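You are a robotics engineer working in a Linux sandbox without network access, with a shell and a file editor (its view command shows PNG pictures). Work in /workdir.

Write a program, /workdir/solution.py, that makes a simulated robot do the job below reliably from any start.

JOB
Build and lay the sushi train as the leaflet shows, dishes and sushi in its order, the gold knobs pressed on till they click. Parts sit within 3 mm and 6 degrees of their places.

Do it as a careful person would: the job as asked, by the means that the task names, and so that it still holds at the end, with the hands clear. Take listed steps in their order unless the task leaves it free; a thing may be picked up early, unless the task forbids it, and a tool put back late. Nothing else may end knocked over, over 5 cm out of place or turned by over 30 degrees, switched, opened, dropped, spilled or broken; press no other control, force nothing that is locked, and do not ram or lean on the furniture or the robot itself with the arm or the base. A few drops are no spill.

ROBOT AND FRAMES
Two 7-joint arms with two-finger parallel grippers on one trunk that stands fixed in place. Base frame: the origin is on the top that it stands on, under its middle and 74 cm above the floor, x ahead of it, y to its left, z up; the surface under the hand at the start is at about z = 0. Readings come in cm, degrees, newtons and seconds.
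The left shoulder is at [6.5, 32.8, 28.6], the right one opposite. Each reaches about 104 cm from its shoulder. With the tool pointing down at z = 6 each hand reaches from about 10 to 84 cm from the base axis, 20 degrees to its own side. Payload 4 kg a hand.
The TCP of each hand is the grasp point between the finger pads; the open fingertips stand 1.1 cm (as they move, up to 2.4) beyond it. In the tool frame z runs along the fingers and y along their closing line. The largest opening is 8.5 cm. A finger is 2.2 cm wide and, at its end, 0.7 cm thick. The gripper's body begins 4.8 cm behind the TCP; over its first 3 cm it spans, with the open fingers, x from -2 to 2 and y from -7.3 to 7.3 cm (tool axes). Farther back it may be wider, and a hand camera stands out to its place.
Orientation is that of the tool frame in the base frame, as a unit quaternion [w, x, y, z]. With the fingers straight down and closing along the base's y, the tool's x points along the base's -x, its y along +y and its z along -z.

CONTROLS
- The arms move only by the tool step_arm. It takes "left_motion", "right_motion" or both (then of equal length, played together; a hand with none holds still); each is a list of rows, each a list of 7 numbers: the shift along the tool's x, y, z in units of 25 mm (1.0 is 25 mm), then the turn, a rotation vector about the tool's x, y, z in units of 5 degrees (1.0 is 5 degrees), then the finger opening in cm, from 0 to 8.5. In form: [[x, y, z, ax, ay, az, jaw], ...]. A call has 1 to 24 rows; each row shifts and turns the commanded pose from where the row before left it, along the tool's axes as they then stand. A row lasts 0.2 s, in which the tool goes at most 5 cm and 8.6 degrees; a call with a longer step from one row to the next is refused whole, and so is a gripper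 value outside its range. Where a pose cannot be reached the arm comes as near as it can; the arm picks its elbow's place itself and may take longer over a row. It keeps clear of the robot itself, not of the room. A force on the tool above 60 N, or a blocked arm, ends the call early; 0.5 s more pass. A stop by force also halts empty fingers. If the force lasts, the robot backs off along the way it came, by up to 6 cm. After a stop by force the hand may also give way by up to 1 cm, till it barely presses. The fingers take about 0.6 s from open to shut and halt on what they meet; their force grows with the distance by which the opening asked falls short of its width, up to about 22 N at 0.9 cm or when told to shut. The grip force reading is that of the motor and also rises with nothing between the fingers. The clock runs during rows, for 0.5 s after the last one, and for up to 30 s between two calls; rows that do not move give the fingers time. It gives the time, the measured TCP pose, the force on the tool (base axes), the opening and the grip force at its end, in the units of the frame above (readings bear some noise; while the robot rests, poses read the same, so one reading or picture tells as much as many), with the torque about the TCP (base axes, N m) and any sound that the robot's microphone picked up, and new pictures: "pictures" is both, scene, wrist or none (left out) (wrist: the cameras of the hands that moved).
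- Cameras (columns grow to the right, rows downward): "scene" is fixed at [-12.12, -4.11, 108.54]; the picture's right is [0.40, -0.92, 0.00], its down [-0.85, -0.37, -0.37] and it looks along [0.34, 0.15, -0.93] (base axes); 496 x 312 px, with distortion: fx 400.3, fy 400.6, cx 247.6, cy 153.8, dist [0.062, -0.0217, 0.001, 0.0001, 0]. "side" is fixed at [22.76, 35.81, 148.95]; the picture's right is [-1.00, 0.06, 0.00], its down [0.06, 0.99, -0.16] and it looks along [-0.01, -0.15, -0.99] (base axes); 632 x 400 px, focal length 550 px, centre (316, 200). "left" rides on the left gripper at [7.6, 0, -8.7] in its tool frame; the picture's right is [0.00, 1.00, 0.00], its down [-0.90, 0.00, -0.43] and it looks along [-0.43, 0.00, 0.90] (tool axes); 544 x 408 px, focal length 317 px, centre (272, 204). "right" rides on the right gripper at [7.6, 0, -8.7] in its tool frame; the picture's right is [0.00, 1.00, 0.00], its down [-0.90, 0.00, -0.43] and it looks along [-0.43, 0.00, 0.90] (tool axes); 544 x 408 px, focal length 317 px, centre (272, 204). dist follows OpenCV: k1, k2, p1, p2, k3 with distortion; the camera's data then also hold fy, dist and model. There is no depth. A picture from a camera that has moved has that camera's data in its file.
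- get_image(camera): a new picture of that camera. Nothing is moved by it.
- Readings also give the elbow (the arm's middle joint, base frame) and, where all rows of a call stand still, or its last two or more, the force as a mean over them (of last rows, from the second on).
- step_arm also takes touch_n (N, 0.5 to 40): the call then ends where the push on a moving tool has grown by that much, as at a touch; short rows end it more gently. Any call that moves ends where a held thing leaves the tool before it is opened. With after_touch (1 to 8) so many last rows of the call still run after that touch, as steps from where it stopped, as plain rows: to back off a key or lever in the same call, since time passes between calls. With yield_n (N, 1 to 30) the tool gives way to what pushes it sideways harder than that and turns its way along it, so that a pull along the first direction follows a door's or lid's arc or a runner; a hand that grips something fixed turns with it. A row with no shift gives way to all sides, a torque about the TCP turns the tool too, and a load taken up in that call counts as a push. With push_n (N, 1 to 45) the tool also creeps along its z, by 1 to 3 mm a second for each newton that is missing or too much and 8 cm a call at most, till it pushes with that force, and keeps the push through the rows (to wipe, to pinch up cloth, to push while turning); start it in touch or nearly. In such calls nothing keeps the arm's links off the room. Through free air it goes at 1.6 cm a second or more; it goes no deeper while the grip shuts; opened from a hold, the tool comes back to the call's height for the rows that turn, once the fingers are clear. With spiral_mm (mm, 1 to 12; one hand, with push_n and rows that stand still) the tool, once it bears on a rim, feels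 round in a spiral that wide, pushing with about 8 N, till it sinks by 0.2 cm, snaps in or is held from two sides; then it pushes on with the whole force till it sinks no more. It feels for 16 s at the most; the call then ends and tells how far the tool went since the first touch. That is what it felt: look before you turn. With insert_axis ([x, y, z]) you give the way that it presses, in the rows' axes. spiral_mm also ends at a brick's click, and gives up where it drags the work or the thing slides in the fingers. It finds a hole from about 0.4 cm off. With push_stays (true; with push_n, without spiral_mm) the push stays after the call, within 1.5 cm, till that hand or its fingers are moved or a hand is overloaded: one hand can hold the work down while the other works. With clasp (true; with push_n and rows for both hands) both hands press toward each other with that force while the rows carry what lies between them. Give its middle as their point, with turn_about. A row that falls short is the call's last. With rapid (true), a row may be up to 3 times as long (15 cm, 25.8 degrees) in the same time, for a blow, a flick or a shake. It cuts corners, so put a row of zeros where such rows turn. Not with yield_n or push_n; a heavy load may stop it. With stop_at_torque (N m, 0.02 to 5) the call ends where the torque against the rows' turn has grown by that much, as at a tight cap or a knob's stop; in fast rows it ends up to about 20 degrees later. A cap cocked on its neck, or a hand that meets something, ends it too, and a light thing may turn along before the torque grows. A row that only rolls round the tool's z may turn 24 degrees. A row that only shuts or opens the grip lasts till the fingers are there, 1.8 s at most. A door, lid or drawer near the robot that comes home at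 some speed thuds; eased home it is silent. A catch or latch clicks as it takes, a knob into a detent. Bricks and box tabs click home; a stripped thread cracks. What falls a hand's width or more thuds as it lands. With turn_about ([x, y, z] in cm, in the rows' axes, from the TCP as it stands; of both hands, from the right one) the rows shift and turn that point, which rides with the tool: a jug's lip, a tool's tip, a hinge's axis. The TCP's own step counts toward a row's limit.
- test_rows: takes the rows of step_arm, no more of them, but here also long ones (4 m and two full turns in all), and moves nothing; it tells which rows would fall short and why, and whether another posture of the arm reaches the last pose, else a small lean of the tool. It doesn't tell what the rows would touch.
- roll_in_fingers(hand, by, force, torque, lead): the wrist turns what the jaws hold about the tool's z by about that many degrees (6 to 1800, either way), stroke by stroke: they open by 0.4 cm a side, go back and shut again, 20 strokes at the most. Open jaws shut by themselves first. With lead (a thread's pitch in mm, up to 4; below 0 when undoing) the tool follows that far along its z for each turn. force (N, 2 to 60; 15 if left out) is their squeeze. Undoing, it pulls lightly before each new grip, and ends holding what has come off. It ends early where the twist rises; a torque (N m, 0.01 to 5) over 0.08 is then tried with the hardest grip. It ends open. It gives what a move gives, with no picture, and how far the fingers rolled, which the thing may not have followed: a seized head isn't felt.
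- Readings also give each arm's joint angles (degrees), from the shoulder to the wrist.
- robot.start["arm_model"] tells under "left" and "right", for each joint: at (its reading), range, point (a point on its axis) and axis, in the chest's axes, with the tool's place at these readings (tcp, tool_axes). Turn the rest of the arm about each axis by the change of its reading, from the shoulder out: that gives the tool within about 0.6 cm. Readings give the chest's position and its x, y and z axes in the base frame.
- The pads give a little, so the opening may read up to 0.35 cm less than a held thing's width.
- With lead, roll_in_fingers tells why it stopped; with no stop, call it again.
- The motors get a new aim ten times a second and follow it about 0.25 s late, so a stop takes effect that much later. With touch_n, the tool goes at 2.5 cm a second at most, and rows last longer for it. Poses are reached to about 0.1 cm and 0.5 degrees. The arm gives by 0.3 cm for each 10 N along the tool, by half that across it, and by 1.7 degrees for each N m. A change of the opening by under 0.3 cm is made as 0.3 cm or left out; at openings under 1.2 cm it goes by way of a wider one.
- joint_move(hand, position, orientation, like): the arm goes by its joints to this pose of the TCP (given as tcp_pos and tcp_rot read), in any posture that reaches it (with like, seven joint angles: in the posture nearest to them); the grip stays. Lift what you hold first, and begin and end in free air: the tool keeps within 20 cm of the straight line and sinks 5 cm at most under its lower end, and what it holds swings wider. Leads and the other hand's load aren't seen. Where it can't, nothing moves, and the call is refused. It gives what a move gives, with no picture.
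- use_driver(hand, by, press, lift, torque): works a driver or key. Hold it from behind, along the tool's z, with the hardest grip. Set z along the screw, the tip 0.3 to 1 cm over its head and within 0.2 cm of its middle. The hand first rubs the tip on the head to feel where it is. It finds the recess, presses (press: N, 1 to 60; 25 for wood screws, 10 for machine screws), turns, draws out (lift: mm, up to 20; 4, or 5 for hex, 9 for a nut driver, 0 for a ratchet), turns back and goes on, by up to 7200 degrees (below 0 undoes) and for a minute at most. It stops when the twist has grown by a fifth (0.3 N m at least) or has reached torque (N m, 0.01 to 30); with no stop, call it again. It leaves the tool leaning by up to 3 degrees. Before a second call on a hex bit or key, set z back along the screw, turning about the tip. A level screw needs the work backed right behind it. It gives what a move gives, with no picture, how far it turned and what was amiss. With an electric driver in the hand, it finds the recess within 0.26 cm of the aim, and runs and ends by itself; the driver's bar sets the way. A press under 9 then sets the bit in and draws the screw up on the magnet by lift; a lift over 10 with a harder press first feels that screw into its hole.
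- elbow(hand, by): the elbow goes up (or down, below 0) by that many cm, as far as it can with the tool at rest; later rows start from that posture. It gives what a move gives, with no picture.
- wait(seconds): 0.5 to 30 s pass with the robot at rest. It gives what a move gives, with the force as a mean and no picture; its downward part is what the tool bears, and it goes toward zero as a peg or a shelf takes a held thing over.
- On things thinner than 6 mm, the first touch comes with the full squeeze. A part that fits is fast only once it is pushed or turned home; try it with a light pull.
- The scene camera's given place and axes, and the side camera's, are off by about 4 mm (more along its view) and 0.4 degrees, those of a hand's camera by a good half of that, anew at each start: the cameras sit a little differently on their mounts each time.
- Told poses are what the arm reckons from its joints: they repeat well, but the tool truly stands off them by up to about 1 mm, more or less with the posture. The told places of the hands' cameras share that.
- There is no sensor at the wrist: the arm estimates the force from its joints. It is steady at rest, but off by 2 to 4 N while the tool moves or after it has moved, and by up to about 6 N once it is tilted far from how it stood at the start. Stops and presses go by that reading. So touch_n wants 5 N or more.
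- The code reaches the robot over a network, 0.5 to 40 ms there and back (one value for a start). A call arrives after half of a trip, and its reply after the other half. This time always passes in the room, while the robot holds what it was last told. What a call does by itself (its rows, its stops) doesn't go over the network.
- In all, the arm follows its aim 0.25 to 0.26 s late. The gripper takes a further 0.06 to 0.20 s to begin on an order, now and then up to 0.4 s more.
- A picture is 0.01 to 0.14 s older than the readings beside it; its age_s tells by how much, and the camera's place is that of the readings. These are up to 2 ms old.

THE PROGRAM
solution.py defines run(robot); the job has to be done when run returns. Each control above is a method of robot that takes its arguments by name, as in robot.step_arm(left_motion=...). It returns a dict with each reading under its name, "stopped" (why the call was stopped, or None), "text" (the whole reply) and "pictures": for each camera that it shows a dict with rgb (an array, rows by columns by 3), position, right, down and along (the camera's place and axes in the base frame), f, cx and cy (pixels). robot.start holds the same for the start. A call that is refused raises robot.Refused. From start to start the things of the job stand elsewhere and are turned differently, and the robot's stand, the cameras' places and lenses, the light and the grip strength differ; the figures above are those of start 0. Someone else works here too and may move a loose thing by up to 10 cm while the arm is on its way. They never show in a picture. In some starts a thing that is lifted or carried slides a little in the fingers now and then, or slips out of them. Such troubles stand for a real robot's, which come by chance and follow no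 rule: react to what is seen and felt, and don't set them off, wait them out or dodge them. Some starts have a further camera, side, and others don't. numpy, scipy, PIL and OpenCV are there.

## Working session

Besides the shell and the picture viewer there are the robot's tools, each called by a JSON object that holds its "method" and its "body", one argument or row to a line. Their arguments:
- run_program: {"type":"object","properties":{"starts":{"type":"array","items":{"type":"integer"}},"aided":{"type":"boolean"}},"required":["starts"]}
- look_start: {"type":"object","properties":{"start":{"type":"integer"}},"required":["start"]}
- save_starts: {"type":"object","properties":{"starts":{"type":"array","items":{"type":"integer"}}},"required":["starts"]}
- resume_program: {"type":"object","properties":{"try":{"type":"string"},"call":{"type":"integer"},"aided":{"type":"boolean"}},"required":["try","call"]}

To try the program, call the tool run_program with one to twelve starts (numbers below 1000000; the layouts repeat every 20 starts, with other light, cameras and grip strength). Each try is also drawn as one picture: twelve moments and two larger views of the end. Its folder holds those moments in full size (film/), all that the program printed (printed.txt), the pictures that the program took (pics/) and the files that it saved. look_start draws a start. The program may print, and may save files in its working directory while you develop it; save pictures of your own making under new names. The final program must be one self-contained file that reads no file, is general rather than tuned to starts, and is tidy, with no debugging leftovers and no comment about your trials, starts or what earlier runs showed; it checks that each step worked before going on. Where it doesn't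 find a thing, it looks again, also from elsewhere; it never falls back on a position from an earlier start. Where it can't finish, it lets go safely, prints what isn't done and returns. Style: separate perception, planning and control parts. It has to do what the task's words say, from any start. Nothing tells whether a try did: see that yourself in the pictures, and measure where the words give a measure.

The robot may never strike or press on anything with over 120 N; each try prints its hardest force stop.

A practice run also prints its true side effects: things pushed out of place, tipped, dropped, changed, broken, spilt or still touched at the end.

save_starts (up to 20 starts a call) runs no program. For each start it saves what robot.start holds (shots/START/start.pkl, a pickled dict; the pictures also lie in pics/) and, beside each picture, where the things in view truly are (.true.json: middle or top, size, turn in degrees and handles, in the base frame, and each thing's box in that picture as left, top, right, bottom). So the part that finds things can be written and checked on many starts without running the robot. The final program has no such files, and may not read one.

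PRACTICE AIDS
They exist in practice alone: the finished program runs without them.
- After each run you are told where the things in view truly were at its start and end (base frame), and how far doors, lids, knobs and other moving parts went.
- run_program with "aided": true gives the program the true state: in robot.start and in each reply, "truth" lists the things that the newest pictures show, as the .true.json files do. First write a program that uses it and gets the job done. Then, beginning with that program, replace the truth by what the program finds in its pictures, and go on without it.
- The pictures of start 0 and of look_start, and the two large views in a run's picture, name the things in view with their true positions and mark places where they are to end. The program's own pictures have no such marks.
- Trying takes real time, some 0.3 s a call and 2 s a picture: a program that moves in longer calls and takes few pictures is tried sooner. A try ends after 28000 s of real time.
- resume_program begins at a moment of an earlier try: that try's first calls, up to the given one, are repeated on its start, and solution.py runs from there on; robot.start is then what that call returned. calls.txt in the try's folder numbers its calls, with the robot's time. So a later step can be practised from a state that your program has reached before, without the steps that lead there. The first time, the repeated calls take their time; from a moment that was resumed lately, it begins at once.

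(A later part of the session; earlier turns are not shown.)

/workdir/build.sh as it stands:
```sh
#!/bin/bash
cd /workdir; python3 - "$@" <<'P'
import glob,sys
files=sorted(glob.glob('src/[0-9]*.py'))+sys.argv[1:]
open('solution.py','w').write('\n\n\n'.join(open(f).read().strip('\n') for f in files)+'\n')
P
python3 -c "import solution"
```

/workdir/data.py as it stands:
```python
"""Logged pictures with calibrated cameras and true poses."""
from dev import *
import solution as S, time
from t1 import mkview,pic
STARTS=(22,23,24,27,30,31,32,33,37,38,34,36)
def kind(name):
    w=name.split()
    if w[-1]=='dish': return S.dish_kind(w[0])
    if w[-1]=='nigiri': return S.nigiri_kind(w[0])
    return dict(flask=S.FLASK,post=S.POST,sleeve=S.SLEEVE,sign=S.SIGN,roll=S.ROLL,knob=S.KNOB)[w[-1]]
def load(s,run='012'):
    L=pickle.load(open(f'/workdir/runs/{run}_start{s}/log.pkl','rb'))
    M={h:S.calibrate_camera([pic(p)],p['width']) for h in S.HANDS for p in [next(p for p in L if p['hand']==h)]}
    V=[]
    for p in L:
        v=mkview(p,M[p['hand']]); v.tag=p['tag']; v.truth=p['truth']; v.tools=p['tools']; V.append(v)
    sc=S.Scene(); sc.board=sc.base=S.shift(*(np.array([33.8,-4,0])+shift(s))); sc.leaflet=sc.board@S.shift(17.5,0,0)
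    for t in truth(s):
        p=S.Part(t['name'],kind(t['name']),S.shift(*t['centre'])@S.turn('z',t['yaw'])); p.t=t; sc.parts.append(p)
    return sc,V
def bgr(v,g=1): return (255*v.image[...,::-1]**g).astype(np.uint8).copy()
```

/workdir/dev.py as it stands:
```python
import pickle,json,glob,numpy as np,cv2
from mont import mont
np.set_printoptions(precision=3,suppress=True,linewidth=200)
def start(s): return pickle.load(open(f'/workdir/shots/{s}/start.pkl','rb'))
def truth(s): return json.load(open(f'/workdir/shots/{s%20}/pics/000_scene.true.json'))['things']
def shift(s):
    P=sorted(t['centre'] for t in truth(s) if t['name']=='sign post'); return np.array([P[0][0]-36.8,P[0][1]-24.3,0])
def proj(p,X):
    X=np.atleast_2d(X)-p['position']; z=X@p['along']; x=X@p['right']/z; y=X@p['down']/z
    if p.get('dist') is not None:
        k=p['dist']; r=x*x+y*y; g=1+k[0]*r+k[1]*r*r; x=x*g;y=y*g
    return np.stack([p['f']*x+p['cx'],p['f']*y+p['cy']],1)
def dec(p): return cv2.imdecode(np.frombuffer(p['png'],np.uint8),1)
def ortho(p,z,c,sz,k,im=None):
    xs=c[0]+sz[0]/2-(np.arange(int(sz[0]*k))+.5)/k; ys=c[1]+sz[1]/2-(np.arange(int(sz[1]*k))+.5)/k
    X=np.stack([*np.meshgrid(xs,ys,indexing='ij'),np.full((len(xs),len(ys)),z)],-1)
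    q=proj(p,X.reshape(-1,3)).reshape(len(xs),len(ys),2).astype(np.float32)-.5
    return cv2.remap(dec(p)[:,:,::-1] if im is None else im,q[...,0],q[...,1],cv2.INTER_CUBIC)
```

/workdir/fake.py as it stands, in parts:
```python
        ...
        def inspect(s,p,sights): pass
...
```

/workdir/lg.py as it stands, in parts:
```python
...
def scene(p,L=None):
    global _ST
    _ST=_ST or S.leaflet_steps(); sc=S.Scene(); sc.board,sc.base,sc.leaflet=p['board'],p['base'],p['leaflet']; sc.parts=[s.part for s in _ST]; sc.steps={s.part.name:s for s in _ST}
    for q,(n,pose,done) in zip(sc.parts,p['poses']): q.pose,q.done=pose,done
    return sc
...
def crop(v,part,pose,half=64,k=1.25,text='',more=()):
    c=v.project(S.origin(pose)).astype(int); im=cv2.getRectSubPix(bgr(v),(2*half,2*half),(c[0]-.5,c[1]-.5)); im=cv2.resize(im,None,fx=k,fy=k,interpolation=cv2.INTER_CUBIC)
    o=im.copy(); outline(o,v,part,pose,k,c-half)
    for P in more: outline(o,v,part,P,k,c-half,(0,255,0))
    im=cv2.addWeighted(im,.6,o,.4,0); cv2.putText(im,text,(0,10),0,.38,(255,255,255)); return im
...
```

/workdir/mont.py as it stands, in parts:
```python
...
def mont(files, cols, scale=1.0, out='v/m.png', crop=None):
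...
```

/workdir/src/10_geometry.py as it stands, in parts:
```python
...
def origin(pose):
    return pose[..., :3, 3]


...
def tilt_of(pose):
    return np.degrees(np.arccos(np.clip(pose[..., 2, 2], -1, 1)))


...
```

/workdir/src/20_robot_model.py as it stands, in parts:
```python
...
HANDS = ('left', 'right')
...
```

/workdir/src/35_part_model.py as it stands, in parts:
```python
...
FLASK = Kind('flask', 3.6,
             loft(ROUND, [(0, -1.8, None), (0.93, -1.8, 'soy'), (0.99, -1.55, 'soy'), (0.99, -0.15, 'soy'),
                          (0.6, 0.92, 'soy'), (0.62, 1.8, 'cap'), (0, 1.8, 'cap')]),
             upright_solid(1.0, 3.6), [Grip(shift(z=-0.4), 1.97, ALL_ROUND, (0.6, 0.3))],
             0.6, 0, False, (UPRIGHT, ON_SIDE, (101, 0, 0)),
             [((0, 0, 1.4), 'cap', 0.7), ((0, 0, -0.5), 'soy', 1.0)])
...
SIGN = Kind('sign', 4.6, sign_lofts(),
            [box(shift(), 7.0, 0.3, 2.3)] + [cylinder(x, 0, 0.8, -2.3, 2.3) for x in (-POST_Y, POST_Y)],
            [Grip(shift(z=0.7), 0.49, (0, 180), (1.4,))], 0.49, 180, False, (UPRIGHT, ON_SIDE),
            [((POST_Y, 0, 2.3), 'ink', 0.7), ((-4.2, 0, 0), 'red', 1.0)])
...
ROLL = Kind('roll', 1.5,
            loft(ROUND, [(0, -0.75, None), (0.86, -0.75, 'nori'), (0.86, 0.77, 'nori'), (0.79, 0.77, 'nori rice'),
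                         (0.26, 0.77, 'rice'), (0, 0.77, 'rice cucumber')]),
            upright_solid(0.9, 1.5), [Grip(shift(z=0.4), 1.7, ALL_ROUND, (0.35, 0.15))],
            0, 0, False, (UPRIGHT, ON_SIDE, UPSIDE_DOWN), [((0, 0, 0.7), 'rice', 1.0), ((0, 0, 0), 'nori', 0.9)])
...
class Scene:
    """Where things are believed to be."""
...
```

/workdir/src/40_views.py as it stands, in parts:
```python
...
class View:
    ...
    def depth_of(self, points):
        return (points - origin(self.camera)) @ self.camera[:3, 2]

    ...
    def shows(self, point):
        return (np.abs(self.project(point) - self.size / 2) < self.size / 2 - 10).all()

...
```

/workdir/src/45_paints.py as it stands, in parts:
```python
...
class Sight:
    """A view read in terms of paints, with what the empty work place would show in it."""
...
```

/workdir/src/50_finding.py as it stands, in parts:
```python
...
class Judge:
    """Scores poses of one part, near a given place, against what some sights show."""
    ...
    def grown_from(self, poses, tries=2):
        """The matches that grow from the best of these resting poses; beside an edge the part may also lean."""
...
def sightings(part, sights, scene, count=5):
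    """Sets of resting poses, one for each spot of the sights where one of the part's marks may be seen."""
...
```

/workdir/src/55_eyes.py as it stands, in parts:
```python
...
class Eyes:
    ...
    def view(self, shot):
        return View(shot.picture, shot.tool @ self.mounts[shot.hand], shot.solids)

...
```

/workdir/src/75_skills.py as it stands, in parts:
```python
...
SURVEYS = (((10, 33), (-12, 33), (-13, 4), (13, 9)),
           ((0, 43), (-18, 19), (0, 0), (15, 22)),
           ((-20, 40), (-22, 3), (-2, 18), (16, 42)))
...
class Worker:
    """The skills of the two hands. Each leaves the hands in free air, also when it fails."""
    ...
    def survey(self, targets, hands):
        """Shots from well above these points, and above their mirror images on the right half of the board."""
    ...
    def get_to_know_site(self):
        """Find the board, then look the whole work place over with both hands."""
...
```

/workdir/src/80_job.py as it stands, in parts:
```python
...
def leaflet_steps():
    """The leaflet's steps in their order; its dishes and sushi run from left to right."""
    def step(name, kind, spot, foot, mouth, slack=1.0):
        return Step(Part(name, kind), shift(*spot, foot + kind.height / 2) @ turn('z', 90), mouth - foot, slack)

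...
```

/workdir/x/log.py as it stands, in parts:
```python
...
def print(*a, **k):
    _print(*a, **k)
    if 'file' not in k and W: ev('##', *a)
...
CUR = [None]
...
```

```bash
cd /workdir && cat src/35_part_model.py src/45_paints.py; grep -n "" runs/033_start105/events.txt | head -40 | cut -c1-200
```

```text
# ======================================================================================
# Models: the parts. A part's frame lies at its middle, z up, x along its length.
# ======================================================================================

Skin = namedtuple('Skin', 'points facets surfaces')
Skin.__doc__ = """Points on a part's hull, the outward area vector of each and the number of its surface."""
Grip = namedtuple('Grip', 'frame width azimuths depths')
Grip.__doc__ = """A point between the pads, the turns about its z at which the pads may close along its y,
and how far it may lie behind the fingertips."""
Kind = namedtuple('Kind', 'name height lofts solids grips squeeze period flips rests marks')
Kind.__doc__ = """squeeze: by how much the jaws are asked to fall short of its width (0: it is soft); period: the turn
about z that leaves it the same (0: any); flips: either end may be up; rests: the ways in which it can lie;
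marks: the place, paint and size of spots by which it is noticed."""

ROUND = circle(1, 0, 24)[:, :2]
OBLONG = np.array([(1, -0.8), (1, 0.8), (0.9, 1), (-0.9, 1), (-1, 0.8), (-1, -0.8), (-0.9, -1), (0.9, -1)])
ALL_ROUND = tuple(range(0, 360, 15))
EMPHASIS = {'cap': 3, 'ink card': 2, 'black ink card': 1.5}
UPRIGHT, ON_SIDE, ON_END, UPSIDE_DOWN = (0, 0, 0), (90, 0, 0), (0, 90, 0), (180, 0, 0)


def loft(section, rows, place=shift()):
    """Rings of a section, from rows of size (or two half sizes), height and the paint up to that ring."""
    rings = [apply(place, np.c_[section * size, np.full(len(section), height)]) for size, height, _ in rows]
    return tuple((lower, upper, row[2]) for lower, upper, row in zip(rings, rings[1:], rows[1:]))


def upright_solid(radius, height):
    return [cylinder(0, 0, radius, -height / 2, height / 2)]


def tube_loft(outer, inner, half, paint, bore, place=shift()):
    return loft(ROUND, [(0, -half, None), (inner, -half, bore), (outer, -half, paint), (outer, half, paint),
                        (inner, half, paint), (0, half, bore)], place)


def sign_lofts():
    """Both tubes, and the panel as patches: its edges and on either face the card, the word and the fish."""
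    def patch(place, left, right, low, high, paint):
        return (*(apply(place, [(left, 0, z), (right, 0, z)]) for z in (low, high)), paint)
    lofts = [band for x in (-POST_Y, POST_Y) for band in tube_loft(0.8, 0.57, 2.3, 'card table', 'ink card', shift(x))]
    for half_turn in (0, 180):
        face = turn('z', half_turn) @ shift(0, -0.25)
        lofts += [patch(face, -7, 7, low, high, 'card') for low, high in ((-2.3, -1), (1, 2.3))]
        lofts += [patch(face, left, right, -1, 1, paint) for left, right, paint in (
            (-7, -6.1, 'card'), (-6.1, 2.1, 'black ink card'), (2.1, 3.2, 'card'), (3.2, 5.2, 'red'),
            (5.2, 6.35, 'red card'), (6.35, 7, 'card'))]
        lofts.append(patch(turn('x', half_turn + 90) @ shift(0, -2.3), -7, 7, -0.25, 0.25, 'ink card'))
    return tuple(lofts)


def dish_kind(paint):
    rows = [(0, -0.65, None), (1.08, -0.65, paint), (1.79, -0.1, paint), (1.8, 0.63, paint), (1.58, 0.63, paint),
            (0, 0.63, paint)]
    return Kind('dish', 1.3, loft(ROUND, rows), upright_solid(1.8, 1.3),
                [Grip(shift(z=0.25), 3.57, ALL_ROUND, (0.5, 0.25, 0.9))], 0.6, 0, False, (UPRIGHT, UPSIDE_DOWN),
                [((0, 0, 0), paint, 1.8)])


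def nigiri_kind(paint):
    rows = [(0, -0.8, None), ((0.98, 0.54), -0.8, 'rice'), ((1.13, 0.63), 0.4, 'rice'), ((1.14, 0.63), 0.78, paint),
            (0, 0.78, paint)]
    return Kind('nigiri', 1.6, loft(OBLONG, rows), [box(shift(), 1.15, 0.65, 0.8)],
                [Grip(shift(z=0.5), 1.26, (0, 180), (0.35, 0.15)), Grip(shift(z=0.5), 2.29, (90, 270), (0.35, 0.15))],
                0.32, 180, False, (UPRIGHT, ON_SIDE, ON_END, UPSIDE_DOWN),
                [((0, 0, 0.5), paint, 0.7), ((0, 0, -0.2), 'rice', 0.8)])


FLASK = Kind('flask', 3.6,
             loft(ROUND, [(0, -1.8, None), (0.93, -1.8, 'soy'), (0.99, -1.55, 'soy'), (0.99, -0.15, 'soy'),
                          (0.6, 0.92, 'soy'), (0.62, 1.8, 'cap'), (0, 1.8, 'cap')]),
             upright_solid(1.0, 3.6), [Grip(shift(z=-0.4), 1.97, ALL_ROUND, (0.6, 0.3))],
             0.6, 0, False, (UPRIGHT, ON_SIDE, (101, 0, 0)),
             [((0, 0, 1.4), 'cap', 0.7), ((0, 0, -0.5), 'soy', 1.0)])
POST = Kind('post', 10.8,
            loft(ROUND, [(0, -5.4, None), (0.5, -5.4, 'ink'), (0.5, -2.8, 'ink'), (0.5, 5.25, 'wood'),
                         (0.38, 5.4, 'wood'), (0, 5.4, 'wood')]),
            upright_solid(0.5, 10.8), [Grip(shift(z=2.0), 1.0, ALL_ROUND, (1.6, 0.8, 0.3))],
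            1.0, 0, False, (UPRIGHT, ON_END), [((0, 0, 5), 'wood', 0.7), ((0, 0, -3.5), 'ink', 0.6)])
SLEEVE = Kind('sleeve', 3.0, tube_loft(0.89, 0.56, 1.5, 'red', 'red ink'), upright_solid(0.9, 3.0),
              [Grip(shift(z=0.7), 1.77, ALL_ROUND, (0.6, 0.3))], 0.6, 0, True, (UPRIGHT, ON_SIDE),
              [((0, 0, 0), 'red', 1.4)])
SIGN = Kind('sign', 4.6, sign_lofts(),
            [box(shift(), 7.0, 0.3, 2.3)] + [cylinder(x, 0, 0.8, -2.3, 2.3) for x in (-POST_Y, POST_Y)],
            [Grip(shift(z=0.7), 0.49, (0, 180), (1.4,))], 0.49, 180, False, (UPRIGHT, ON_SIDE),
            [((POST_Y, 0, 2.3), 'ink', 0.7), ((-4.2, 0, 0), 'red', 1.0)])
KNOB = Kind('knob', 2.2,
            loft(ROUND, [(0, -1.1, None), (0.52, -1.1, 'gold ink'), (0.72, -1.1, 'gold'), (1.0, -0.52, 'gold'),
                         (1.0, 0.1, 'gold'), (0.84, 0.65, 'gold'), (0.55, 0.98, 'gold'), (0, 1.1, 'gold')]),
            upright_solid(1.0, 2.2), [Grip(shift(z=-0.15), 1.99, ALL_ROUND, (0.6, 0.3))],
            1.0, 0, False, (UPRIGHT, ON_SIDE), [((0, 0, 0), 'gold', 1.4)])
ROLL = Kind('roll', 1.5,
            loft(ROUND, [(0, -0.75, None), (0.86, -0.75, 'nori'), (0.86, 0.77, 'nori'), (0.79, 0.77, 'nori rice'),
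                         (0.26, 0.77, 'rice'), (0, 0.77, 'rice cucumber')]),
            upright_solid(0.9, 1.5), [Grip(shift(z=0.4), 1.7, ALL_ROUND, (0.35, 0.15))],
            0, 0, False, (UPRIGHT, ON_SIDE, UPSIDE_DOWN), [((0, 0, 0.7), 'rice', 1.0), ((0, 0, 0), 'nori', 0.9)])


def skin_of(kind, surfaces, spacing):
    """Points spread evenly over a part, about that far apart; on a large part they are sparser."""
    bands = []
    for lower, upper, paint in kind.lofts:
        if len(lower) > 2:
            lower, upper = np.vstack([lower, lower[:1]]), np.vstack([upper, upper[:1]])
        facets = np.cross(upper[1:] - lower[:-1], upper[:-1] - lower[1:]) / 2
        bands.append((lower, upper, paint, np.linalg.norm(facets, axis=1)))
    total, pieces = sum(areas.sum() for *_, areas in bands), []
    for lower, upper, paint, areas in bands:
        number = max(int(areas.sum() / spacing ** 2 * min(1, 80 / total)), 5)
        steps = np.arange(number) + 0.5
        around = np.interp(steps / number * areas.sum(), np.r_[0, areas.cumsum()], np.arange(len(areas) + 1))
        k, part, rise = around.astype(int), (around % 1)[:, None], (steps * 0.618034 % 1)[:, None]
        left, right = (lower[k + n] + rise * (upper[k + n] - lower[k + n]) for n in (0, 1))
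        upward = (1 - part) * (upper[k] - lower[k]) + part * (upper[k + 1] - lower[k + 1])
        facets = np.cross(right - left, upward)
        facets *= EMPHASIS.get(paint, 1) * areas.sum() / np.linalg.norm(facets, axis=1).sum()
        pieces.append((left + part * (right - left), facets, np.full(number, surfaces.index(paint))))
    points, facets, numbers = map(np.concatenate, zip(*pieces))
    return Skin(np.float32(points), np.float32(facets), np.int32(numbers))


class Part:
    """One part of the kit and what is known about it."""

    def __init__(self, name, kind, pose=None):
        self.name, self.kind, self.pose = name, kind, pose
        self.inspected = self.dragged = self.done = False
        self.is_food, self.regrips = kind.name in ('nigiri', 'roll'), 0
        self.surfaces = sorted({paints for *_, paints in kind.lofts})
        self.paints = ' '.join(sorted(set(' '.join(self.surfaces).split())))
        self.rough, self.fine = (skin_of(kind, self.surfaces, spacing) for spacing in (0.3, 0.1))
        rings = [ring[::1 + len(ring) // 24] for *rings, _ in kind.lofts for ring in rings]
        rods = [np.linspace(low, high, int(np.linalg.norm(high - low) * 1.5) + 2) for lower, upper, _ in kind.lofts
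                for low, high in (lower[:2], *zip(lower[::6], upper[::6])) if np.linalg.norm(high - low) > 2]
        self.hull = np.unique(np.vstack(rings + rods).round(2), axis=0)
        self.radius = np.linalg.norm(self.hull, axis=1).max()

    def solids(self):
        return [] if self.pose is None else placed(self.pose, self.kind.solids)


class Scene:
    """Where things are believed to be."""

    def __init__(self):
        self.board = self.base = self.leaflet = None
        self.parts = []

    def room(self):
        return placed(self.board, WALLS) + [leaflet_solid(self.leaflet)]

    def ground(self):
        return placed(self.board, [TABLE, BOARD])

    def fixtures(self):
        return placed(self.board, BOARD_FITTINGS) + placed(self.base, BASE_SOLIDS)

    def others(self, without=None):
        return [part for part in self.parts if part is not without and part.pose is not None]

    def things(self, without=None):
        return self.fixtures() + [solid for part in self.others(without) for solid in part.solids()]

    def level(self, points, margin=0.0):
        """The height of what a part would rest on at these points; margin shrinks the board and the base."""
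        on_board = (np.abs((points - origin(self.board)) @ self.board[:3, :2]) < BOARD_HALF - margin).all(-1)
        local = np.abs((points - origin(self.base)) @ self.base[:3, :2])
        radius = np.hypot(local[..., 0], np.maximum(local[..., 1] - BASE_HALF_LENGTH, 0))
        return np.select([np.abs(radius - BELT_RADIUS) < 1.6 - margin, radius < BASE_RADIUS - margin, on_board],
                         [BELT_TOP, DECK_TOP, BOARD_TOP], 0.0)

    def near_step(self, part, pose):
        """Whether a part in this pose could be leaning on the edge of something."""
        points = apply(pose, part.hull)
        return np.ptp(self.level((points[:, None] + circle(0.5, 0, 4)).reshape(-1, 3))) > 0
# ======================================================================================
# Perception: colours
# ======================================================================================

# Each paint is a mix of Gaussians over tones (see tones_of) in shade, light and gloss: in hundredths, the
# mean and the lower triangle of the covariance's Cholesky factor, with the board balanced to BOARD_COLOUR.
PAINTS = {
    'beetroot': ((-150, 102, 38, 47, -32, 22, -14, 16, 6), (-117, 116, 57, 16, -8, 15, -5, 11, 3),
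                 (-76, 64, 24, 24, -17, 11, -9, 6, 3)),
    'black': ((-253, 5, -14, 47, -1, 14, -2, 3, 11), (-183, 18, -26, 43, -1, 8, 1, -15, 11),
              (-123, 6, -4, 54, -3, 3, 1, 0, 3)),
    'blue': ((-192, -41, 32, 45, 2, 23, -3, -13, 14), (-114, -29, 29, 56, 13, 10, -11, -6, 5),
             (-91, -47, 37, 27, 9, 10, -4, -3, 3)),
    'board': ((-183, -23, -29, 43, -1, 5, 5, -2, 5), (-95, -21, -19, 17, 0, 2, 1, 0, 2),
              (-95, -21, -19, 17, 0, 2, 1, 0, 2)),
    'cap': ((-90, 13, -29, 43, -5, 5, 10, -4, 5), (-29, 2, -14, 21, -3, 8, 2, -1, 3),
            (-10, 4, -10, 16, -1, 4, 1, -3, 3)),
    'card': ((-189, 35, -79, 33, -1, 7, 2, -6, 12), (-114, 24, -59, 34, -2, 4, 6, -5, 7),
             (-85, 22, -54, 26, -2, 3, 5, -3, 6)),
    'carrot': ((-138, 83, -135, 37, -11, 7, 7, -13, 23), (-82, 64, -102, 16, -3, 7, 15, -6, 16),
               (-64, 50, -58, 25, -8, 12, 9, -10, 11)),
    'cucumber': ((-175, -56, -132, 33, 8, 9, 13, 12, 13), (-127, -54, -123, 19, 2, 4, 5, 9, 8),
                 (-90, -38, -76, 21, 5, 6, 12, 11, 6)),
    'egg': ((-122, 24, -115, 55, -8, 5, 23, -6, 23), (-73, 19, -119, 27, -2, 3, 12, -3, 10),
            (-41, 12, -76, 17, -2, 5, 11, -5, 15)),
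    'fixture': ((-143, 26, -54, 58, -7, 7, 15, -13, 11), (-57, 19, -40, 18, -1, 3, 1, -1, 3),
                (-24, 6, -11, 27, -2, 4, 3, -3, 6)),
    'gold': ((-168, 18, -121, 28, 3, 11, 11, -24, 22), (-143, 35, -151, 22, 0, 5, 7, -5, 9),
             (-94, 24, -98, 51, -10, 6, 30, -13, 15)),
    'green': ((-197, -51, -85, 46, 11, 14, 8, 10, 15), (-114, -43, -74, 28, 0, 5, 4, 3, 5),
              (-72, -30, -47, 33, 11, 7, 18, 11, 4)),
    'ink': ((-296, 38, -34, 24, 8, 15, -12, -5, 11), (-238, 41, -65, 28, -2, 8, -2, -3, 15),
            (-205, 31, -62, 31, -4, 7, 8, -15, 12)),
    'nori': ((-312, -11, -18, 18, -1, 7, -2, 4, 6), (-284, -8, -34, 24, 0, 17, -4, -1, 10),
             (-233, -8, -46, 33, 4, 19, 6, -8, 13)),
    'red': ((-226, 148, -32, 36, 5, 32, -10, 2, 10), (-165, 132, -34, 36, -17, 39, 6, 9, 15),
            (-113, 110, -20, 42, -35, 17, 9, -4, 5)),
    'rice': ((-124, 10, -30, 28, 1, 9, 3, -4, 7), (-106, 6, -23, 40, 0, 5, 6, -1, 5),
             (-26, 5, -12, 23, -1, 3, 2, -1, 3)),
    'soy': ((-257, 17, -39, 41, 7, 16, -12, -4, 10), (-197, 5, -34, 43, 1, 21, 4, -3, 5),
            (-142, 28, -48, 53, -9, 6, 14, -5, 11)),
    'table': ((-125, 27, -54, 48, -5, 4, 9, -3, 5), (-64, 20, -41, 24, -2, 3, 3, -2, 3),
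              (-42, 16, -37, 17, -2, 4, 2, -2, 3)),
    'white': ((-102, 7, -22, 28, 1, 6, 4, -1, 5), (-29, 5, -13, 22, -1, 5, 2, -1, 3),
              (-12, 4, -9, 15, -1, 3, 2, -2, 3)),
    'wood': ((-131, 31, -81, 22, 0, 4, 6, -3, 6), (-95, 25, -62, 28, -2, 5, 7, -7, 5),
             (-55, 21, -50, 20, -1, 4, 3, -3, 4)),
}
BOARD_COLOUR = np.array([0.36, 0.45, 0.37])
TONE_AXES = (np.arange(-3.5, 0.45, 0.1), np.arange(-1.2, 2.6, 0.02), np.arange(-2.2, 1.0, 0.02))
SURE = 3.0


@lru_cache(maxsize=None)
def paint_table(paints):
    """The log density of any of these paints, in sixteenths, for each cell of the grid of tones."""
    if ' ' in paints:
        return np.max([paint_table(paint) for paint in paints.split()], axis=0)
    density = 0.004
    for row in np.float32(PAINTS[paints]) / 100:
        light, red, blue = (np.float32(axis) - mean for axis, mean in zip(np.ix_(*TONE_AXES), row))
        light = light / row[3]
        red = (red - row[4] * light) / row[5]
        blue = (blue - row[6] * light - row[7] * red) / row[8]
        density = density + (1 + (light ** 2 + red ** 2 + blue ** 2) / 12) ** -7.5 / (45 * row[3] * row[5] * row[8])
    return np.rint(16 * np.log(density)).astype(np.int8).ravel()


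def likeness(paints, cells):
    return paint_table(paints)[cells] / np.float32(16)


def white_balance(views, board):
    """Gains that bring the lit board, in views of one camera, to its known colour."""
    seen = [view.image[view.silhouettes([box(raised(board, BOARD_TOP), *(BOARD_HALF - 1), 0.01)])
                       & ~view.hidden(placed(board, BASE_SOLIDS[:1]))][::7] for view in views]
    seen = np.concatenate(seen)
    if len(seen) < 500:
        raise Setback('too little of the board is seen to judge colours')
    tones = tones_of(seen)
    return BOARD_COLOUR / np.percentile(seen[np.abs(tones[:, 1] - np.median(tones[:, 1])) < 0.12], 70, axis=0)


class Sight:
    """A view read in terms of paints, with what the empty work place would show in it."""

    def __init__(self, view, gains, scene):
        self.view = view
        tones = np.moveaxis(tones_of(view.image * np.float32(gains)), -1, 0)
        steps = [np.rint((tone - axis[0]) / (axis[1] - axis[0])).astype(int) for tone, axis in zip(tones, TONE_AXES)]
        self.cells = np.int32(np.ravel_multi_index(steps, [len(axis) for axis in TONE_AXES], 'clip'))
        board, fixtures = view.depths(placed(scene.board, [BOARD])), view.depths(scene.fixtures())
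        room, robot = view.depths(scene.room()), view.depths(view.robot_solids)
        room[room > view.depths([TABLE]) + 1.5] = np.inf
        self.depths = np.min([board, fixtures, room + 1.5, robot], axis=0)
        board, fixtures = np.isfinite(board), np.isfinite(fixtures) | view.silhouettes(placed(scene.board, [LABEL]))
        self.background = likeness(' '.join(PAINTS), self.cells) - 4.5
        for zone, paints, margin, rarity in (
                (~board, 'table', 2, 0), (board, 'board', 2, 0), (fixtures, 'fixture wood white ink', 2, 0),
                (np.isfinite(room), 'white card ink', 4, 0), (np.isfinite(robot), 'black white ink', 2, 0),
                (view.silhouettes(placed(scene.base, BASE_SOLIDS[:1])), 'nori', 45, 0.7)):
            self.explain(self.background, self.cells, grown(zone, margin), paints, rarity)

    @staticmethod
    def explain(background, cells, zone, paints, rarity=0.0):
        background[zone] = np.maximum(background[zone], likeness(paints, cells[zone]) - rarity)

    def evidence(self, paints, others=(), window=WHOLE):
        """Maps of how much each pixel speaks for each paint, and the depth of what may hide a part."""
        cells, background, depths = self.cells[window], self.background[window].copy(), self.depths[window]
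        for part in others:
            if self.view.window(apply(part.pose, part.hull), window):
                covered = self.view.depths(part.solids(), window)
                self.explain(background, cells, grown(np.isfinite(covered), 2), part.paints)
                depths = np.minimum(depths, covered)
        return [np.clip(likeness(paint, cells) - background, -SURE, SURE) for paint in paints], depths
1:  61.2 site [28.84 -4.02 -0.  ] -0.03 []
2:  85.8 inspect soy flask [ 12.22 -38.93   2.45] 42 #11
3:  85.8 pick soy flask right [ 12.22 -38.93   2.45] tilt 42 lean 2 open 1.6 #12
4: 101.8    got 1.52 4.2
5: 116.1    lower 0.08 F [0.0, 0.6, 2.4]  
6: 131.0 ## soy flask: the soy flask is not where it was seen
7: 131.0 search ['soy flask'] #16
8: 286.4 ## soy flask: the soy flask is not found
9: 286.4 search ['soy flask'] #41
10: 351.7 ## soy flask: the soy flask is not where it was seen
11: 351.7 search ['soy flask'] #52
12: 508.4 ## soy flask: the soy flask is not found
13: 508.4 search ['soy flask'] #77
14: 574.6 ## soy flask: the soy flask is not where it was seen
15: 574.6 search ['soy flask'] #88
16: 730.8 ## soy flask: the soy flask is not found
17: 730.8 search ['soy flask'] #113
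18: 795.9 ## soy flask: the soy flask is not where it was seen
19: 795.9 search ['soy flask'] #124
20: 952.0 ## soy flask: the soy flask is not found
21: 952.0 search ['soy flask'] #149
22:1016.8 ## soy flask: the soy flask is not where it was seen
23:1016.8 search ['soy flask'] #160
24:1173.6 ## soy flask: the soy flask is not found
25:1173.6 search ['soy flask'] #185
26:1239.4 ## soy flask: the soy flask is not where it was seen
27:1239.4 search ['soy flask'] #196
28:1395.7 ## soy flask: the soy flask is not found
29:1395.7 search ['soy flask'] #221
30:1461.0 ## soy flask: the soy flask is not where it was seen
31:1461.0 search ['soy flask'] #232
32:1617.4 ## soy flask: the soy flask is not found
33:1617.4 search ['soy flask'] #257
34:1683.3 ## soy flask: the soy flask is not where it was seen
35:1683.3 search ['soy flask'] #268
36:1839.8 ## soy flask: the soy flask is not found
37:1839.8 search ['soy flask'] #293
38:1905.2 ## soy flask: the soy flask is not where it was seen
39:1905.2 search ['soy flask'] #304
40:2062.9 ## soy flask: the soy flask is not found
```

```bash
cd /workdir && export OMP_NUM_THREADS=1 OPENBLAS_NUM_THREADS=1; cat t6.py; cat > t44.py <<'E'
"""Replay the first survey of logged tries: what is found where, against the truth."""
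from lg import *
import itertools
def head(run, n=None):
    L=[]
    with open(f'/workdir/runs/{run}/log.pkl','rb') as f:
        while True:
            try: p=pickle.load(f)
            except EOFError: break
            L.append(p)
            if 'get_to_know_site' not in p['tag'] and (n is None or len(L)>=n): break
    for p in L: p['mounts']=L[-1]['mounts']; p['gains']=L[-1]['gains']
    return L
if __name__=='__main__':
  for run in sys.argv[1:]:
    L=head(run); sc=scene(L[-1]); b=S.origin(sc.board)*[1,1,0]
    print(run,len(L)); 
    for q in sc.parts: print('  ',q.name,None if q.pose is None else ((S.origin(q.pose)-b).round(1),round(S.tilt_of(q.pose))))
    T={}
    for p in L:
        for t in p['truth'] or []: T[t['name']]=t
    print({k:(np.array(t.get('middle',t.get('top')))-b).round(1).tolist() for k,t in T.items()})
E
python3 t44.py 033_start105 033_start117
```

```text
"""Survey test: find all parts without truth."""
from data import *
import sys
from multiprocessing import Pool
ORDER=['sign','dish','post','sleeve','flask','nigiri','knob','roll']
KN=pickle.load(open('knobs.pkl','rb'))
def setup(s):
    sc,V=load(s); W=[v for v in V if v.tag in('start','survey')]
    sc.board=S.fit_board(W,sc.board); sc.leaflet=S.find_leaflet(W,sc.board); sc.base=S.moved_to(np.eye(4),S.origin(sc.board))
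    G={h:S.white_balance([v for v in W if v.hand==h],sc.board) for h in S.HANDS}
    for v in V: v.gains=G[v.hand]
    for k in range(2):
        p=S.Part('knob',S.KNOB); p.t=dict(name='knob',centre=KN[s][k%len(KN[s])],tilt=0,yaw=0); sc.parts.append(p)
    return sc,V,W
def err(sc,p,pose):
    t=min((q.t for q in sc.parts if q.name==p.name),key=lambda t:np.linalg.norm(t['centre']-S.origin(pose)))
    tl=S.tilt_of(pose); tl=min(tl,180-tl) if p.kind.flips else tl
    return S.origin(pose)-t['centre'],tl-t['tilt'],S.wrap(S.heading_of(pose[:3,0])-t['yaw'],180) if p.kind.period else 0,t
def one(s):
    sc,V,W=setup(s); t0=time.time(); SS=[S.Sight(v,v.gains,sc) for v in W]; out=[]; qs=[]
    for p in sc.parts: p.pose=None
    S.find_parts(sc.parts,SS,sc)
    for p in sc.parts:
        if p.pose is None: out.append(p.name+' NONE'); continue
        J=S.Judge(p,SS,sc,S.origin(p.pose)); q=J.match(p.pose).quality; d,dt,dy,t=err(sc,p,p.pose)
        if np.linalg.norm(d)>.45 or abs(dt)>12 or abs(dy)>10 or q<.33: out.append(f"{p.name} q{q:.2f} d{d.round(1)} tilt{t['tilt']}{dt:+.0f} yaw{dy:+.0f}")
    pickle.dump([p.pose for p in sc.parts],open(f'/tmp/found{s}.pkl','wb'))
    return f'{s} {time.time()-t0:.0f}s '+'; '.join(out)
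if __name__=='__main__':
    cv2.setNumThreads(0)
    with Pool(2) as P:
        for r in P.imap(one,[int(a) for a in sys.argv[1:]] or STARTS): print(r)
033_start105 11
   soy flask (array([ 12.9, -38.2,   3.5]), 0)
   left post (array([ 2.9, 28.4,  7.1]), 0)
   right post (array([ 2.9, 34.6,  7.1]), 0)
   left sleeve (array([-2.1, 38.1,  3.2]), 0)
   right sleeve (array([ 5.1, 24.4,  3.2]), 0)
   sign (array([10.8, 37.6,  4. ]), 0)
   left knob (array([12.4, 20.4,  2.8]), 0)
   right knob (array([-1.3, 18.4,  2.8]), 0)
   red dish (array([ 11.3, -33.1,   2.4]), 0)
   blue dish (array([-14.6, -18.4,   2.4]), 0)
   white dish (array([11.4, -5. ,  2.4]), 0)
   green dish (array([-14.2, -27.1,   2.4]), 0)
   black dish (array([-11.6, -10.4,   2.4]), 0)
   egg sushi (array([  9.2, -39.8,   0.8]), 0)
   carrot sushi (array([ 12.1, -22.4,   2.5]), 0)
   roll sushi (array([-10.7,  31.4,   2.5]), 0)
   beetroot sushi (array([ -0.6, -21.1,   2.5]), 0)
   cucumber sushi (array([  3.1, -36.5,   2.5]), 0)Traceback (most recent call last):
  File "/workdir/t44.py", line 22, in <module>
    print({k:(np.array(t.get('middle',t.get('top')))-b).round(1).tolist() for k,t in T.items()})
              ~~~~~~~~~~~~~~~~~~~~~~~~~~~~~~~~~~~~~~^~
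TypeError: unsupported operand type(s) for -: 'NoneType' and 'float'
```

```bash
cd /workdir && export OMP_NUM_THREADS=1 OPENBLAS_NUM_THREADS=1; cat t24.py | head -30; cat > t45.py <<'E'
from t44 import *
run=sys.argv[1]
L=head(run); sc=scene(L[-1]); b=S.origin(sc.board)*[1,1,0]
W=[p for p in L if 'get_to_know_site' in p['tag']]
SS=[S.Sight(view(p),p['gains'][p['hand']],sc) for p in W]
names=sys.argv[2:]
for n in names: sc.steps[n].part.pose=None
for n in names:
    part=sc.steps[n].part
    for poses in S.sightings(part,SS,sc):
        places=S.origin(poses); c=(places.min(0)+places.max(0))/2
        J=S.Judge(part,SS,sc,c,1.5+np.abs(places-c).max())
        m=max(J.grown_from(poses),key=S.merit)
        print(n,(S.origin(m.pose)-b).round(1),round(S.tilt_of(m.pose)),'q %.2f merit %.0f area %.0f'%m[1:])
E
python3 t45.py 033_start105 'soy flask' 'roll sushi';  python3 t45.py 033_start117 'soy flask' 'roll sushi' sign
```

```text
"""final true errors per run, from the truths seen in the log after each part was placed"""
from lg import *
from t21 import tname
import glob,re
def finals(run):
    L=read(run); n=int(run.split('start')[1]); B=np.array([33.8,-4,0])+shift(n); steps=S.leaflet_steps(); out={}
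    for s in steps:
        goal=B+S.origin(s.place)
        for p in L[::-1]:
            T=[t for t in p['truth'] or [] if tname(s.part.name) in t['name'] and np.linalg.norm(t['centre']-goal)<1.5]
            if T: out[s.part.name]=np.r_[T[0]['centre']-goal,S.wrap(T[0]['yaw']-90,180) if s.part.kind.period else 0,T[0]['tilt']]; break
    return out,L[-1]['base'][:3,3]-B
if __name__=='__main__':
  import collections; D=collections.defaultdict(list)
  for d in sorted(glob.glob(f'runs/{sys.argv[1]}*')):
    o,b=finals(d[5:])
    for k,v in o.items(): D[k].append(v)
    if len(sys.argv)>2: print(d[5:],b[:2].round(2),*[f"{k[:3]}{v[:2].round(2)}" for k,v in o.items() if 'sushi' in k])
  for k,v in D.items():
    v=np.array(v); print(f'{k:15}',len(v),v.mean(0).round(2),v.std(0).round(2),'max',np.linalg.norm(v[:,:3],axis=1).max().round(2),np.abs(v[:,3:]).max(0))
soy flask [ 12.9 -38.2   3.5] 0 q 0.49 merit 524 area 945
soy flask [-16.9  35.9   1.8] 0 q 0.08 merit 68 area 754
soy flask [-22.6  34.1   1.8] 0 q 0.00 merit 0 area 0
soy flask [-20.2  34.4   1.8] 0 q 0.00 merit 0 area 0
soy flask [-18.8 -28.5   1.8] 0 q 0.00 merit 0 area 0
soy flask [-10.4  31.4   3.5] 0 q 0.29 merit 687 area 2219
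soy flask [ 3.4 53.3  1.8] 0 q 0.00 merit 0 area 0
soy flask [ 2.  54.3  1.8] 0 q 0.00 merit 0 area 0
soy flask [  3.1 -15.7   2.7] 90 q -0.67 merit -610 area 763
soy flask [-13.6 -39.8   1.8] 0 q -0.56 merit -723 area 1175
roll sushi [ 12.9 -38.2   2.4] 0 q 0.62 merit 299 area 362
roll sushi [-10.7  31.4   2.5] 0 q 0.51 merit 491 area 837
roll sushi [-18.7  36.6   0.8] 0 q 0.00 merit 0 area 0
roll sushi [-19.5 -28.1   0.7] 0 q 0.00 merit 0 area 0
roll sushi [-24.5  35.2   0.7] 0 q 0.00 merit 0 area 0
roll sushi [-10.7  31.4   2.4] 0 q 0.52 merit 497 area 837
roll sushi [ 3.9 53.   0.8] 0 q 0.00 merit 0 area 0
roll sushi [ 3.  34.6  2.4] 0 q 0.00 merit 0 area 0
roll sushi [ 2.2 54.8  0.8] 0 q 0.00 merit 0 area 0
roll sushi [-12.7 -36.9   0.8] 0 q 0.00 merit 0 area 0
soy flask [-19.1 -31.6   1.8] 0 q 0.00 merit 0 area 0
soy flask [-16.7  19.1   1.8] 0 q 0.34 merit 671 area 1833
soy flask [-19.2  30.4   1.8] 0 q 0.00 merit 0 area 0
soy flask [-16.6  32.6   1.8] 0 q 0.17 merit 158 area 821
soy flask [ 3.  31.6  2.7] 90 q 0.44 merit 1419 area 3299
soy flask [ 16.6 -27.3   1.7] 132 q 0.10 merit -4 area 2378
soy flask [ 2.7 31.5  2.7] 90 q 0.42 merit 1379 area 3372
soy flask [ 4.2 50.6  1.8] 0 q 0.00 merit 0 area 0
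soy flask [ 0.7 57.7  1.8] 0 q 0.00 merit 0 area 0
soy flask [-16.7  19.1   1.8] 0 q 0.35 merit 674 area 1824
roll sushi [-19.3 -33.5   0.7] 0 q 0.00 merit 0 area 0
roll sushi [-18.4  31.1   0.7] 0 q 0.00 merit 0 area 0
roll sushi [28.6 -3.5  0.7] 0 q 0.00 merit 0 area 0
roll sushi [-27.   -5.3   0.7] 0 q 0.00 merit 0 area 0
roll sushi [-25.7   1.9   0.7] 0 q 0.00 merit 0 area 0
roll sushi [ 17.  -27.6   0.9] 90 q 0.60 merit 671 area 1057
roll sushi [ 2.1 31.2  2.6] 90 q 0.02 merit -11 area 1144
roll sushi [ 2.5 55.4  0.7] 0 q 0.00 merit 0 area 0
roll sushi [ 11.6 -33.6   2.4] 0 q -0.50 merit -484 area 844
roll sushi [-9.1 31.5  2.4] 0 q -0.08 merit -82 area 869
sign [ 3.6 36.6  4. ] 0 q -0.32 merit -3504 area 10675
sign [ 15.3 -32.3   2.3] 0 q 0.02 merit 246 area 10543
sign [-26.6  29.4   0.8] 90 q -0.38 merit -470 area 1047
sign [-5.5 31.6  4. ] 0 q 0.45 merit 4120 area 9110
sign [-18.5  29.3   2.3] 0 q -0.33 merit -1075 area 3159
```

```bash
cd /workdir && export OMP_NUM_THREADS=1 OPENBLAS_NUM_THREADS=1; cat mont.py dev.py | head -60; cat > t46.py <<'E'
from t44 import *
I=[]
for run,pl in (('033_start105',[(-10.4,31.4,3.5),(12.9,-38.2,3.5)]),('033_start117',[(-16.7,19.1,1.8),(3,31.6,2.7)])):
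    L=head(run,14); sc=scene(L[-1]); b=S.origin(sc.board)*[1,1,0]
    for P in pl:
        row=[]
        for k,p in enumerate(L):
            v=view(p); pose=S.shift(*(b+P))
            if v.shows(S.origin(pose)) and v.depth_of(S.origin(pose))<45: row.append(crop(v,sc.parts[0],pose,48,2.5,f'{run[-3:]} {k}'))
        I+=(row+[np.zeros_like(row[0])]*5)[:5]
mont(I,5,1)
E
python3 t46.py
```

```text
import cv2, numpy as np, sys
def mont(files, cols, scale=1.0, out='v/m.png', crop=None):
    ims=[]
    for f in files:
        im=cv2.imread(f) if isinstance(f,str) else f
        if im is None: continue
        if crop: im=im[crop[1]:crop[3],crop[0]:crop[2]]
        im=cv2.resize(im,None,fx=scale,fy=scale,interpolation=cv2.INTER_CUBIC if scale>1 else cv2.INTER_AREA)
        ims.append(im)
    h=max(i.shape[0] for i in ims); w=max(i.shape[1] for i in ims)
    rows=(len(ims)+cols-1)//cols
    M=np.zeros((rows*h,cols*w,3),np.uint8)
    for k,i in enumerate(ims):
        M[k//cols*h:k//cols*h+i.shape[0],k%cols*w:k%cols*w+i.shape[1]]=i
    cv2.imwrite(out,M)
if __name__=='__main__':
    mont(sys.argv[4:],int(sys.argv[2]),float(sys.argv[3]),sys.argv[1])
import pickle,json,glob,numpy as np,cv2
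from mont import mont
np.set_printoptions(precision=3,suppress=True,linewidth=200)
def start(s): return pickle.load(open(f'/workdir/shots/{s}/start.pkl','rb'))
def truth(s): return json.load(open(f'/workdir/shots/{s%20}/pics/000_scene.true.json'))['things']
def shift(s):
    P=sorted(t['centre'] for t in truth(s) if t['name']=='sign post'); return np.array([P[0][0]-36.8,P[0][1]-24.3,0])
def proj(p,X):
    X=np.atleast_2d(X)-p['position']; z=X@p['along']; x=X@p['right']/z; y=X@p['down']/z
    if p.get('dist') is not None:
        k=p['dist']; r=x*x+y*y; g=1+k[0]*r+k[1]*r*r; x=x*g;y=y*g
    return np.stack([p['f']*x+p['cx'],p['f']*y+p['cy']],1)
def dec(p): return cv2.imdecode(np.frombuffer(p['png'],np.uint8),1)
def ortho(p,z,c,sz,k,im=None):
    xs=c[0]+sz[0]/2-(np.arange(int(sz[0]*k))+.5)/k; ys=c[1]+sz[1]/2-(np.arange(int(sz[1]*k))+.5)/k
    X=np.stack([*np.meshgrid(xs,ys,indexing='ij'),np.full((len(xs),len(ys)),z)],-1)
    q=proj(p,X.reshape(-1,3)).reshape(len(xs),len(ys),2).astype(np.float32)-.5
    return cv2.remap(dec(p)[:,:,::-1] if im is None else im,q[...,0],q[...,1],cv2.INTER_CUBIC)
```

View /workdir/v/m.png

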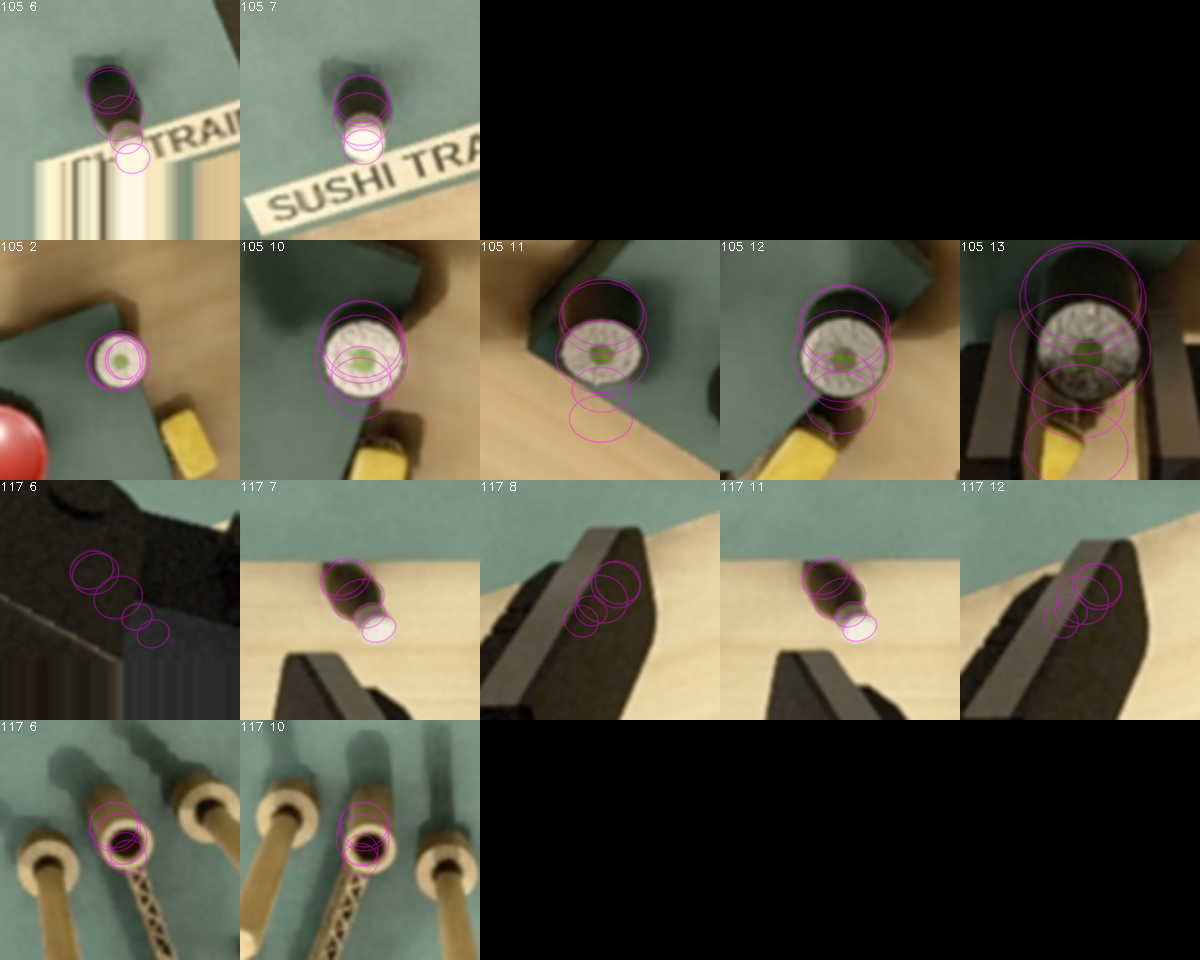

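```bash
cd /workdir && export OMP_NUM_THREADS=1 OPENBLAS_NUM_THREADS=1; for d in runs/0[12-3]*; do [ -f $d/events.txt ] && echo -n "${d#runs/} "; done; echo; df -h /workdir | tail -1; cat t21.py | head -12; cat fake.py | head -40
cat > x/surv.py <<'E'
def run(robot):
    scene, steps = Scene(), leaflet_steps()
    scene.parts = [step.part for step in steps]
    worker = Worker(robot, scene)
    worker.get_to_know_site()
    worker.eyes.sights = []
    for targets in SURVEYS[1:]:
        for shot in worker.survey(targets, HANDS[::-1]):
            pass
    for part in scene.parts:
        if part.kind in (FLASK, ROLL, SIGN) and part.pose is not None:
            CUR[0] = part.name
            try:
                worker.inspect(part)
            except Setback as e:
                print(part.name, e)
E
./build.sh x/log.py x/surv.py
```

```text
013_start23 013_start24 013_start5 014_start20 014_start21 014_start22 014_start24 014_start26 014_start27 014_start29 014_start31 014_start32 014_start37 014_start38 014_start39 030_start24 030_start27 030_start32 030_start33 033_start100 033_start102 033_start103 033_start104 033_start105 033_start111 033_start112 033_start113 033_start114 033_start117 033_start118 033_start119 
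/dev/vda        252G  4.8G   77G   6% /
from lg import *
import glob
def tname(n):
    w=n.split()
    return {'flask':'flask','post':'sign post','sleeve':'sleeve','sign':'sushi sign','knob':'knob','dish':w[0]+' footed','sushi':'roll' if w[0]=='roll' else w[0]}[w[-1]]
def true_of(p,n,near):
    T=[t for t in p['truth'] or [] if tname(n) in t['name']]
    t=min(T,key=lambda t:np.linalg.norm(t['centre']-near),default=None)
    return t if t is not None and np.linalg.norm(t['centre']-near)<5 else None
if __name__=='__main__':
  for run in sys.argv[1:]:
    L=read(run); first=None; n=0; D=[]
"""Plan the whole job on true poses with a kinematic mock and fake eyes."""
from data import *
from mock import Mock
import sys,os,io,contextlib
from multiprocessing import Pool
KN=pickle.load(open('/workdir/knobs.pkl','rb'))
def world(n):
    T=truth(n); B=np.array([33.8,-4,0])+shift(n); f=f'/workdir/runs/012_start{n%20+20}/gt.pkl'; out=[]
    G=pickle.load(open(f,'rb')) if os.path.exists(f) else None
    for k,t in enumerate(T):
        K=kind(t['name']); c=np.array(t['centre']); P=S.shift(*c)@S.turn('z',t['yaw'])
        if t['tilt']>3:
            if G: P=G[k]
            else:
                r=c-B; hd=(0 if r[0]>0 else 180) if abs(r[0])-15>abs(r[1])-39 else (90 if r[1]>0 else -90); P=S.shift(*c)@S.turn('z',hd)@S.turn('y',t['tilt'])
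        out.append((t['name'],K,S.levelled(K,P)))
    kn=KN.get(n%20+20) or []
    for k in range(2): out.append(('knob',S.KNOB,S.shift(*kn[k]) if len(kn)==2 else None))
    return B,out
def assign(parts,W):
    W=list(W); R={}
    for p in parts:
        k=next(k for k,(nm,K,P) in enumerate(W) if K.name==p.kind.name and (K.name not in('dish','nigiri') or nm.split()[0]==p.name.split()[0])); R[p]=W.pop(k)[2]
    return R
def one(n,verbose=False):
    B,W=world(n); m=Mock(n); log=[]
    class V: camera=np.eye(4)
    class Eyes(S.Eyes):
        def overview(s): s.scene.board=s.scene.base=S.shift(*B); s.scene.leaflet=S.shift(*B)@S.shift(18,0,0); return True
        def learn_site(s,shots):
            for p,P in assign(s.scene.parts,W).items(): p.pose=P
            for p in s.scene.parts:
                if p.pose is None: p.pose=S.shift(*w.planner.free_spots(p,B+[0,25,0])[0][0])@S.shift(z=1.1)
        def note(s,shot,held=()):
            v=V(); v.view=V(); v.view.camera=shot.tool@S.CAMERA_MOUNT; return v
        def inspect(s,p,sights): pass
        def track(s,p,pose,sights): return pose
        def fit_base(s,sight): pass
        def has_slid(s,*a): return False
        def seen_at(s,p,g,sight): return g
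```

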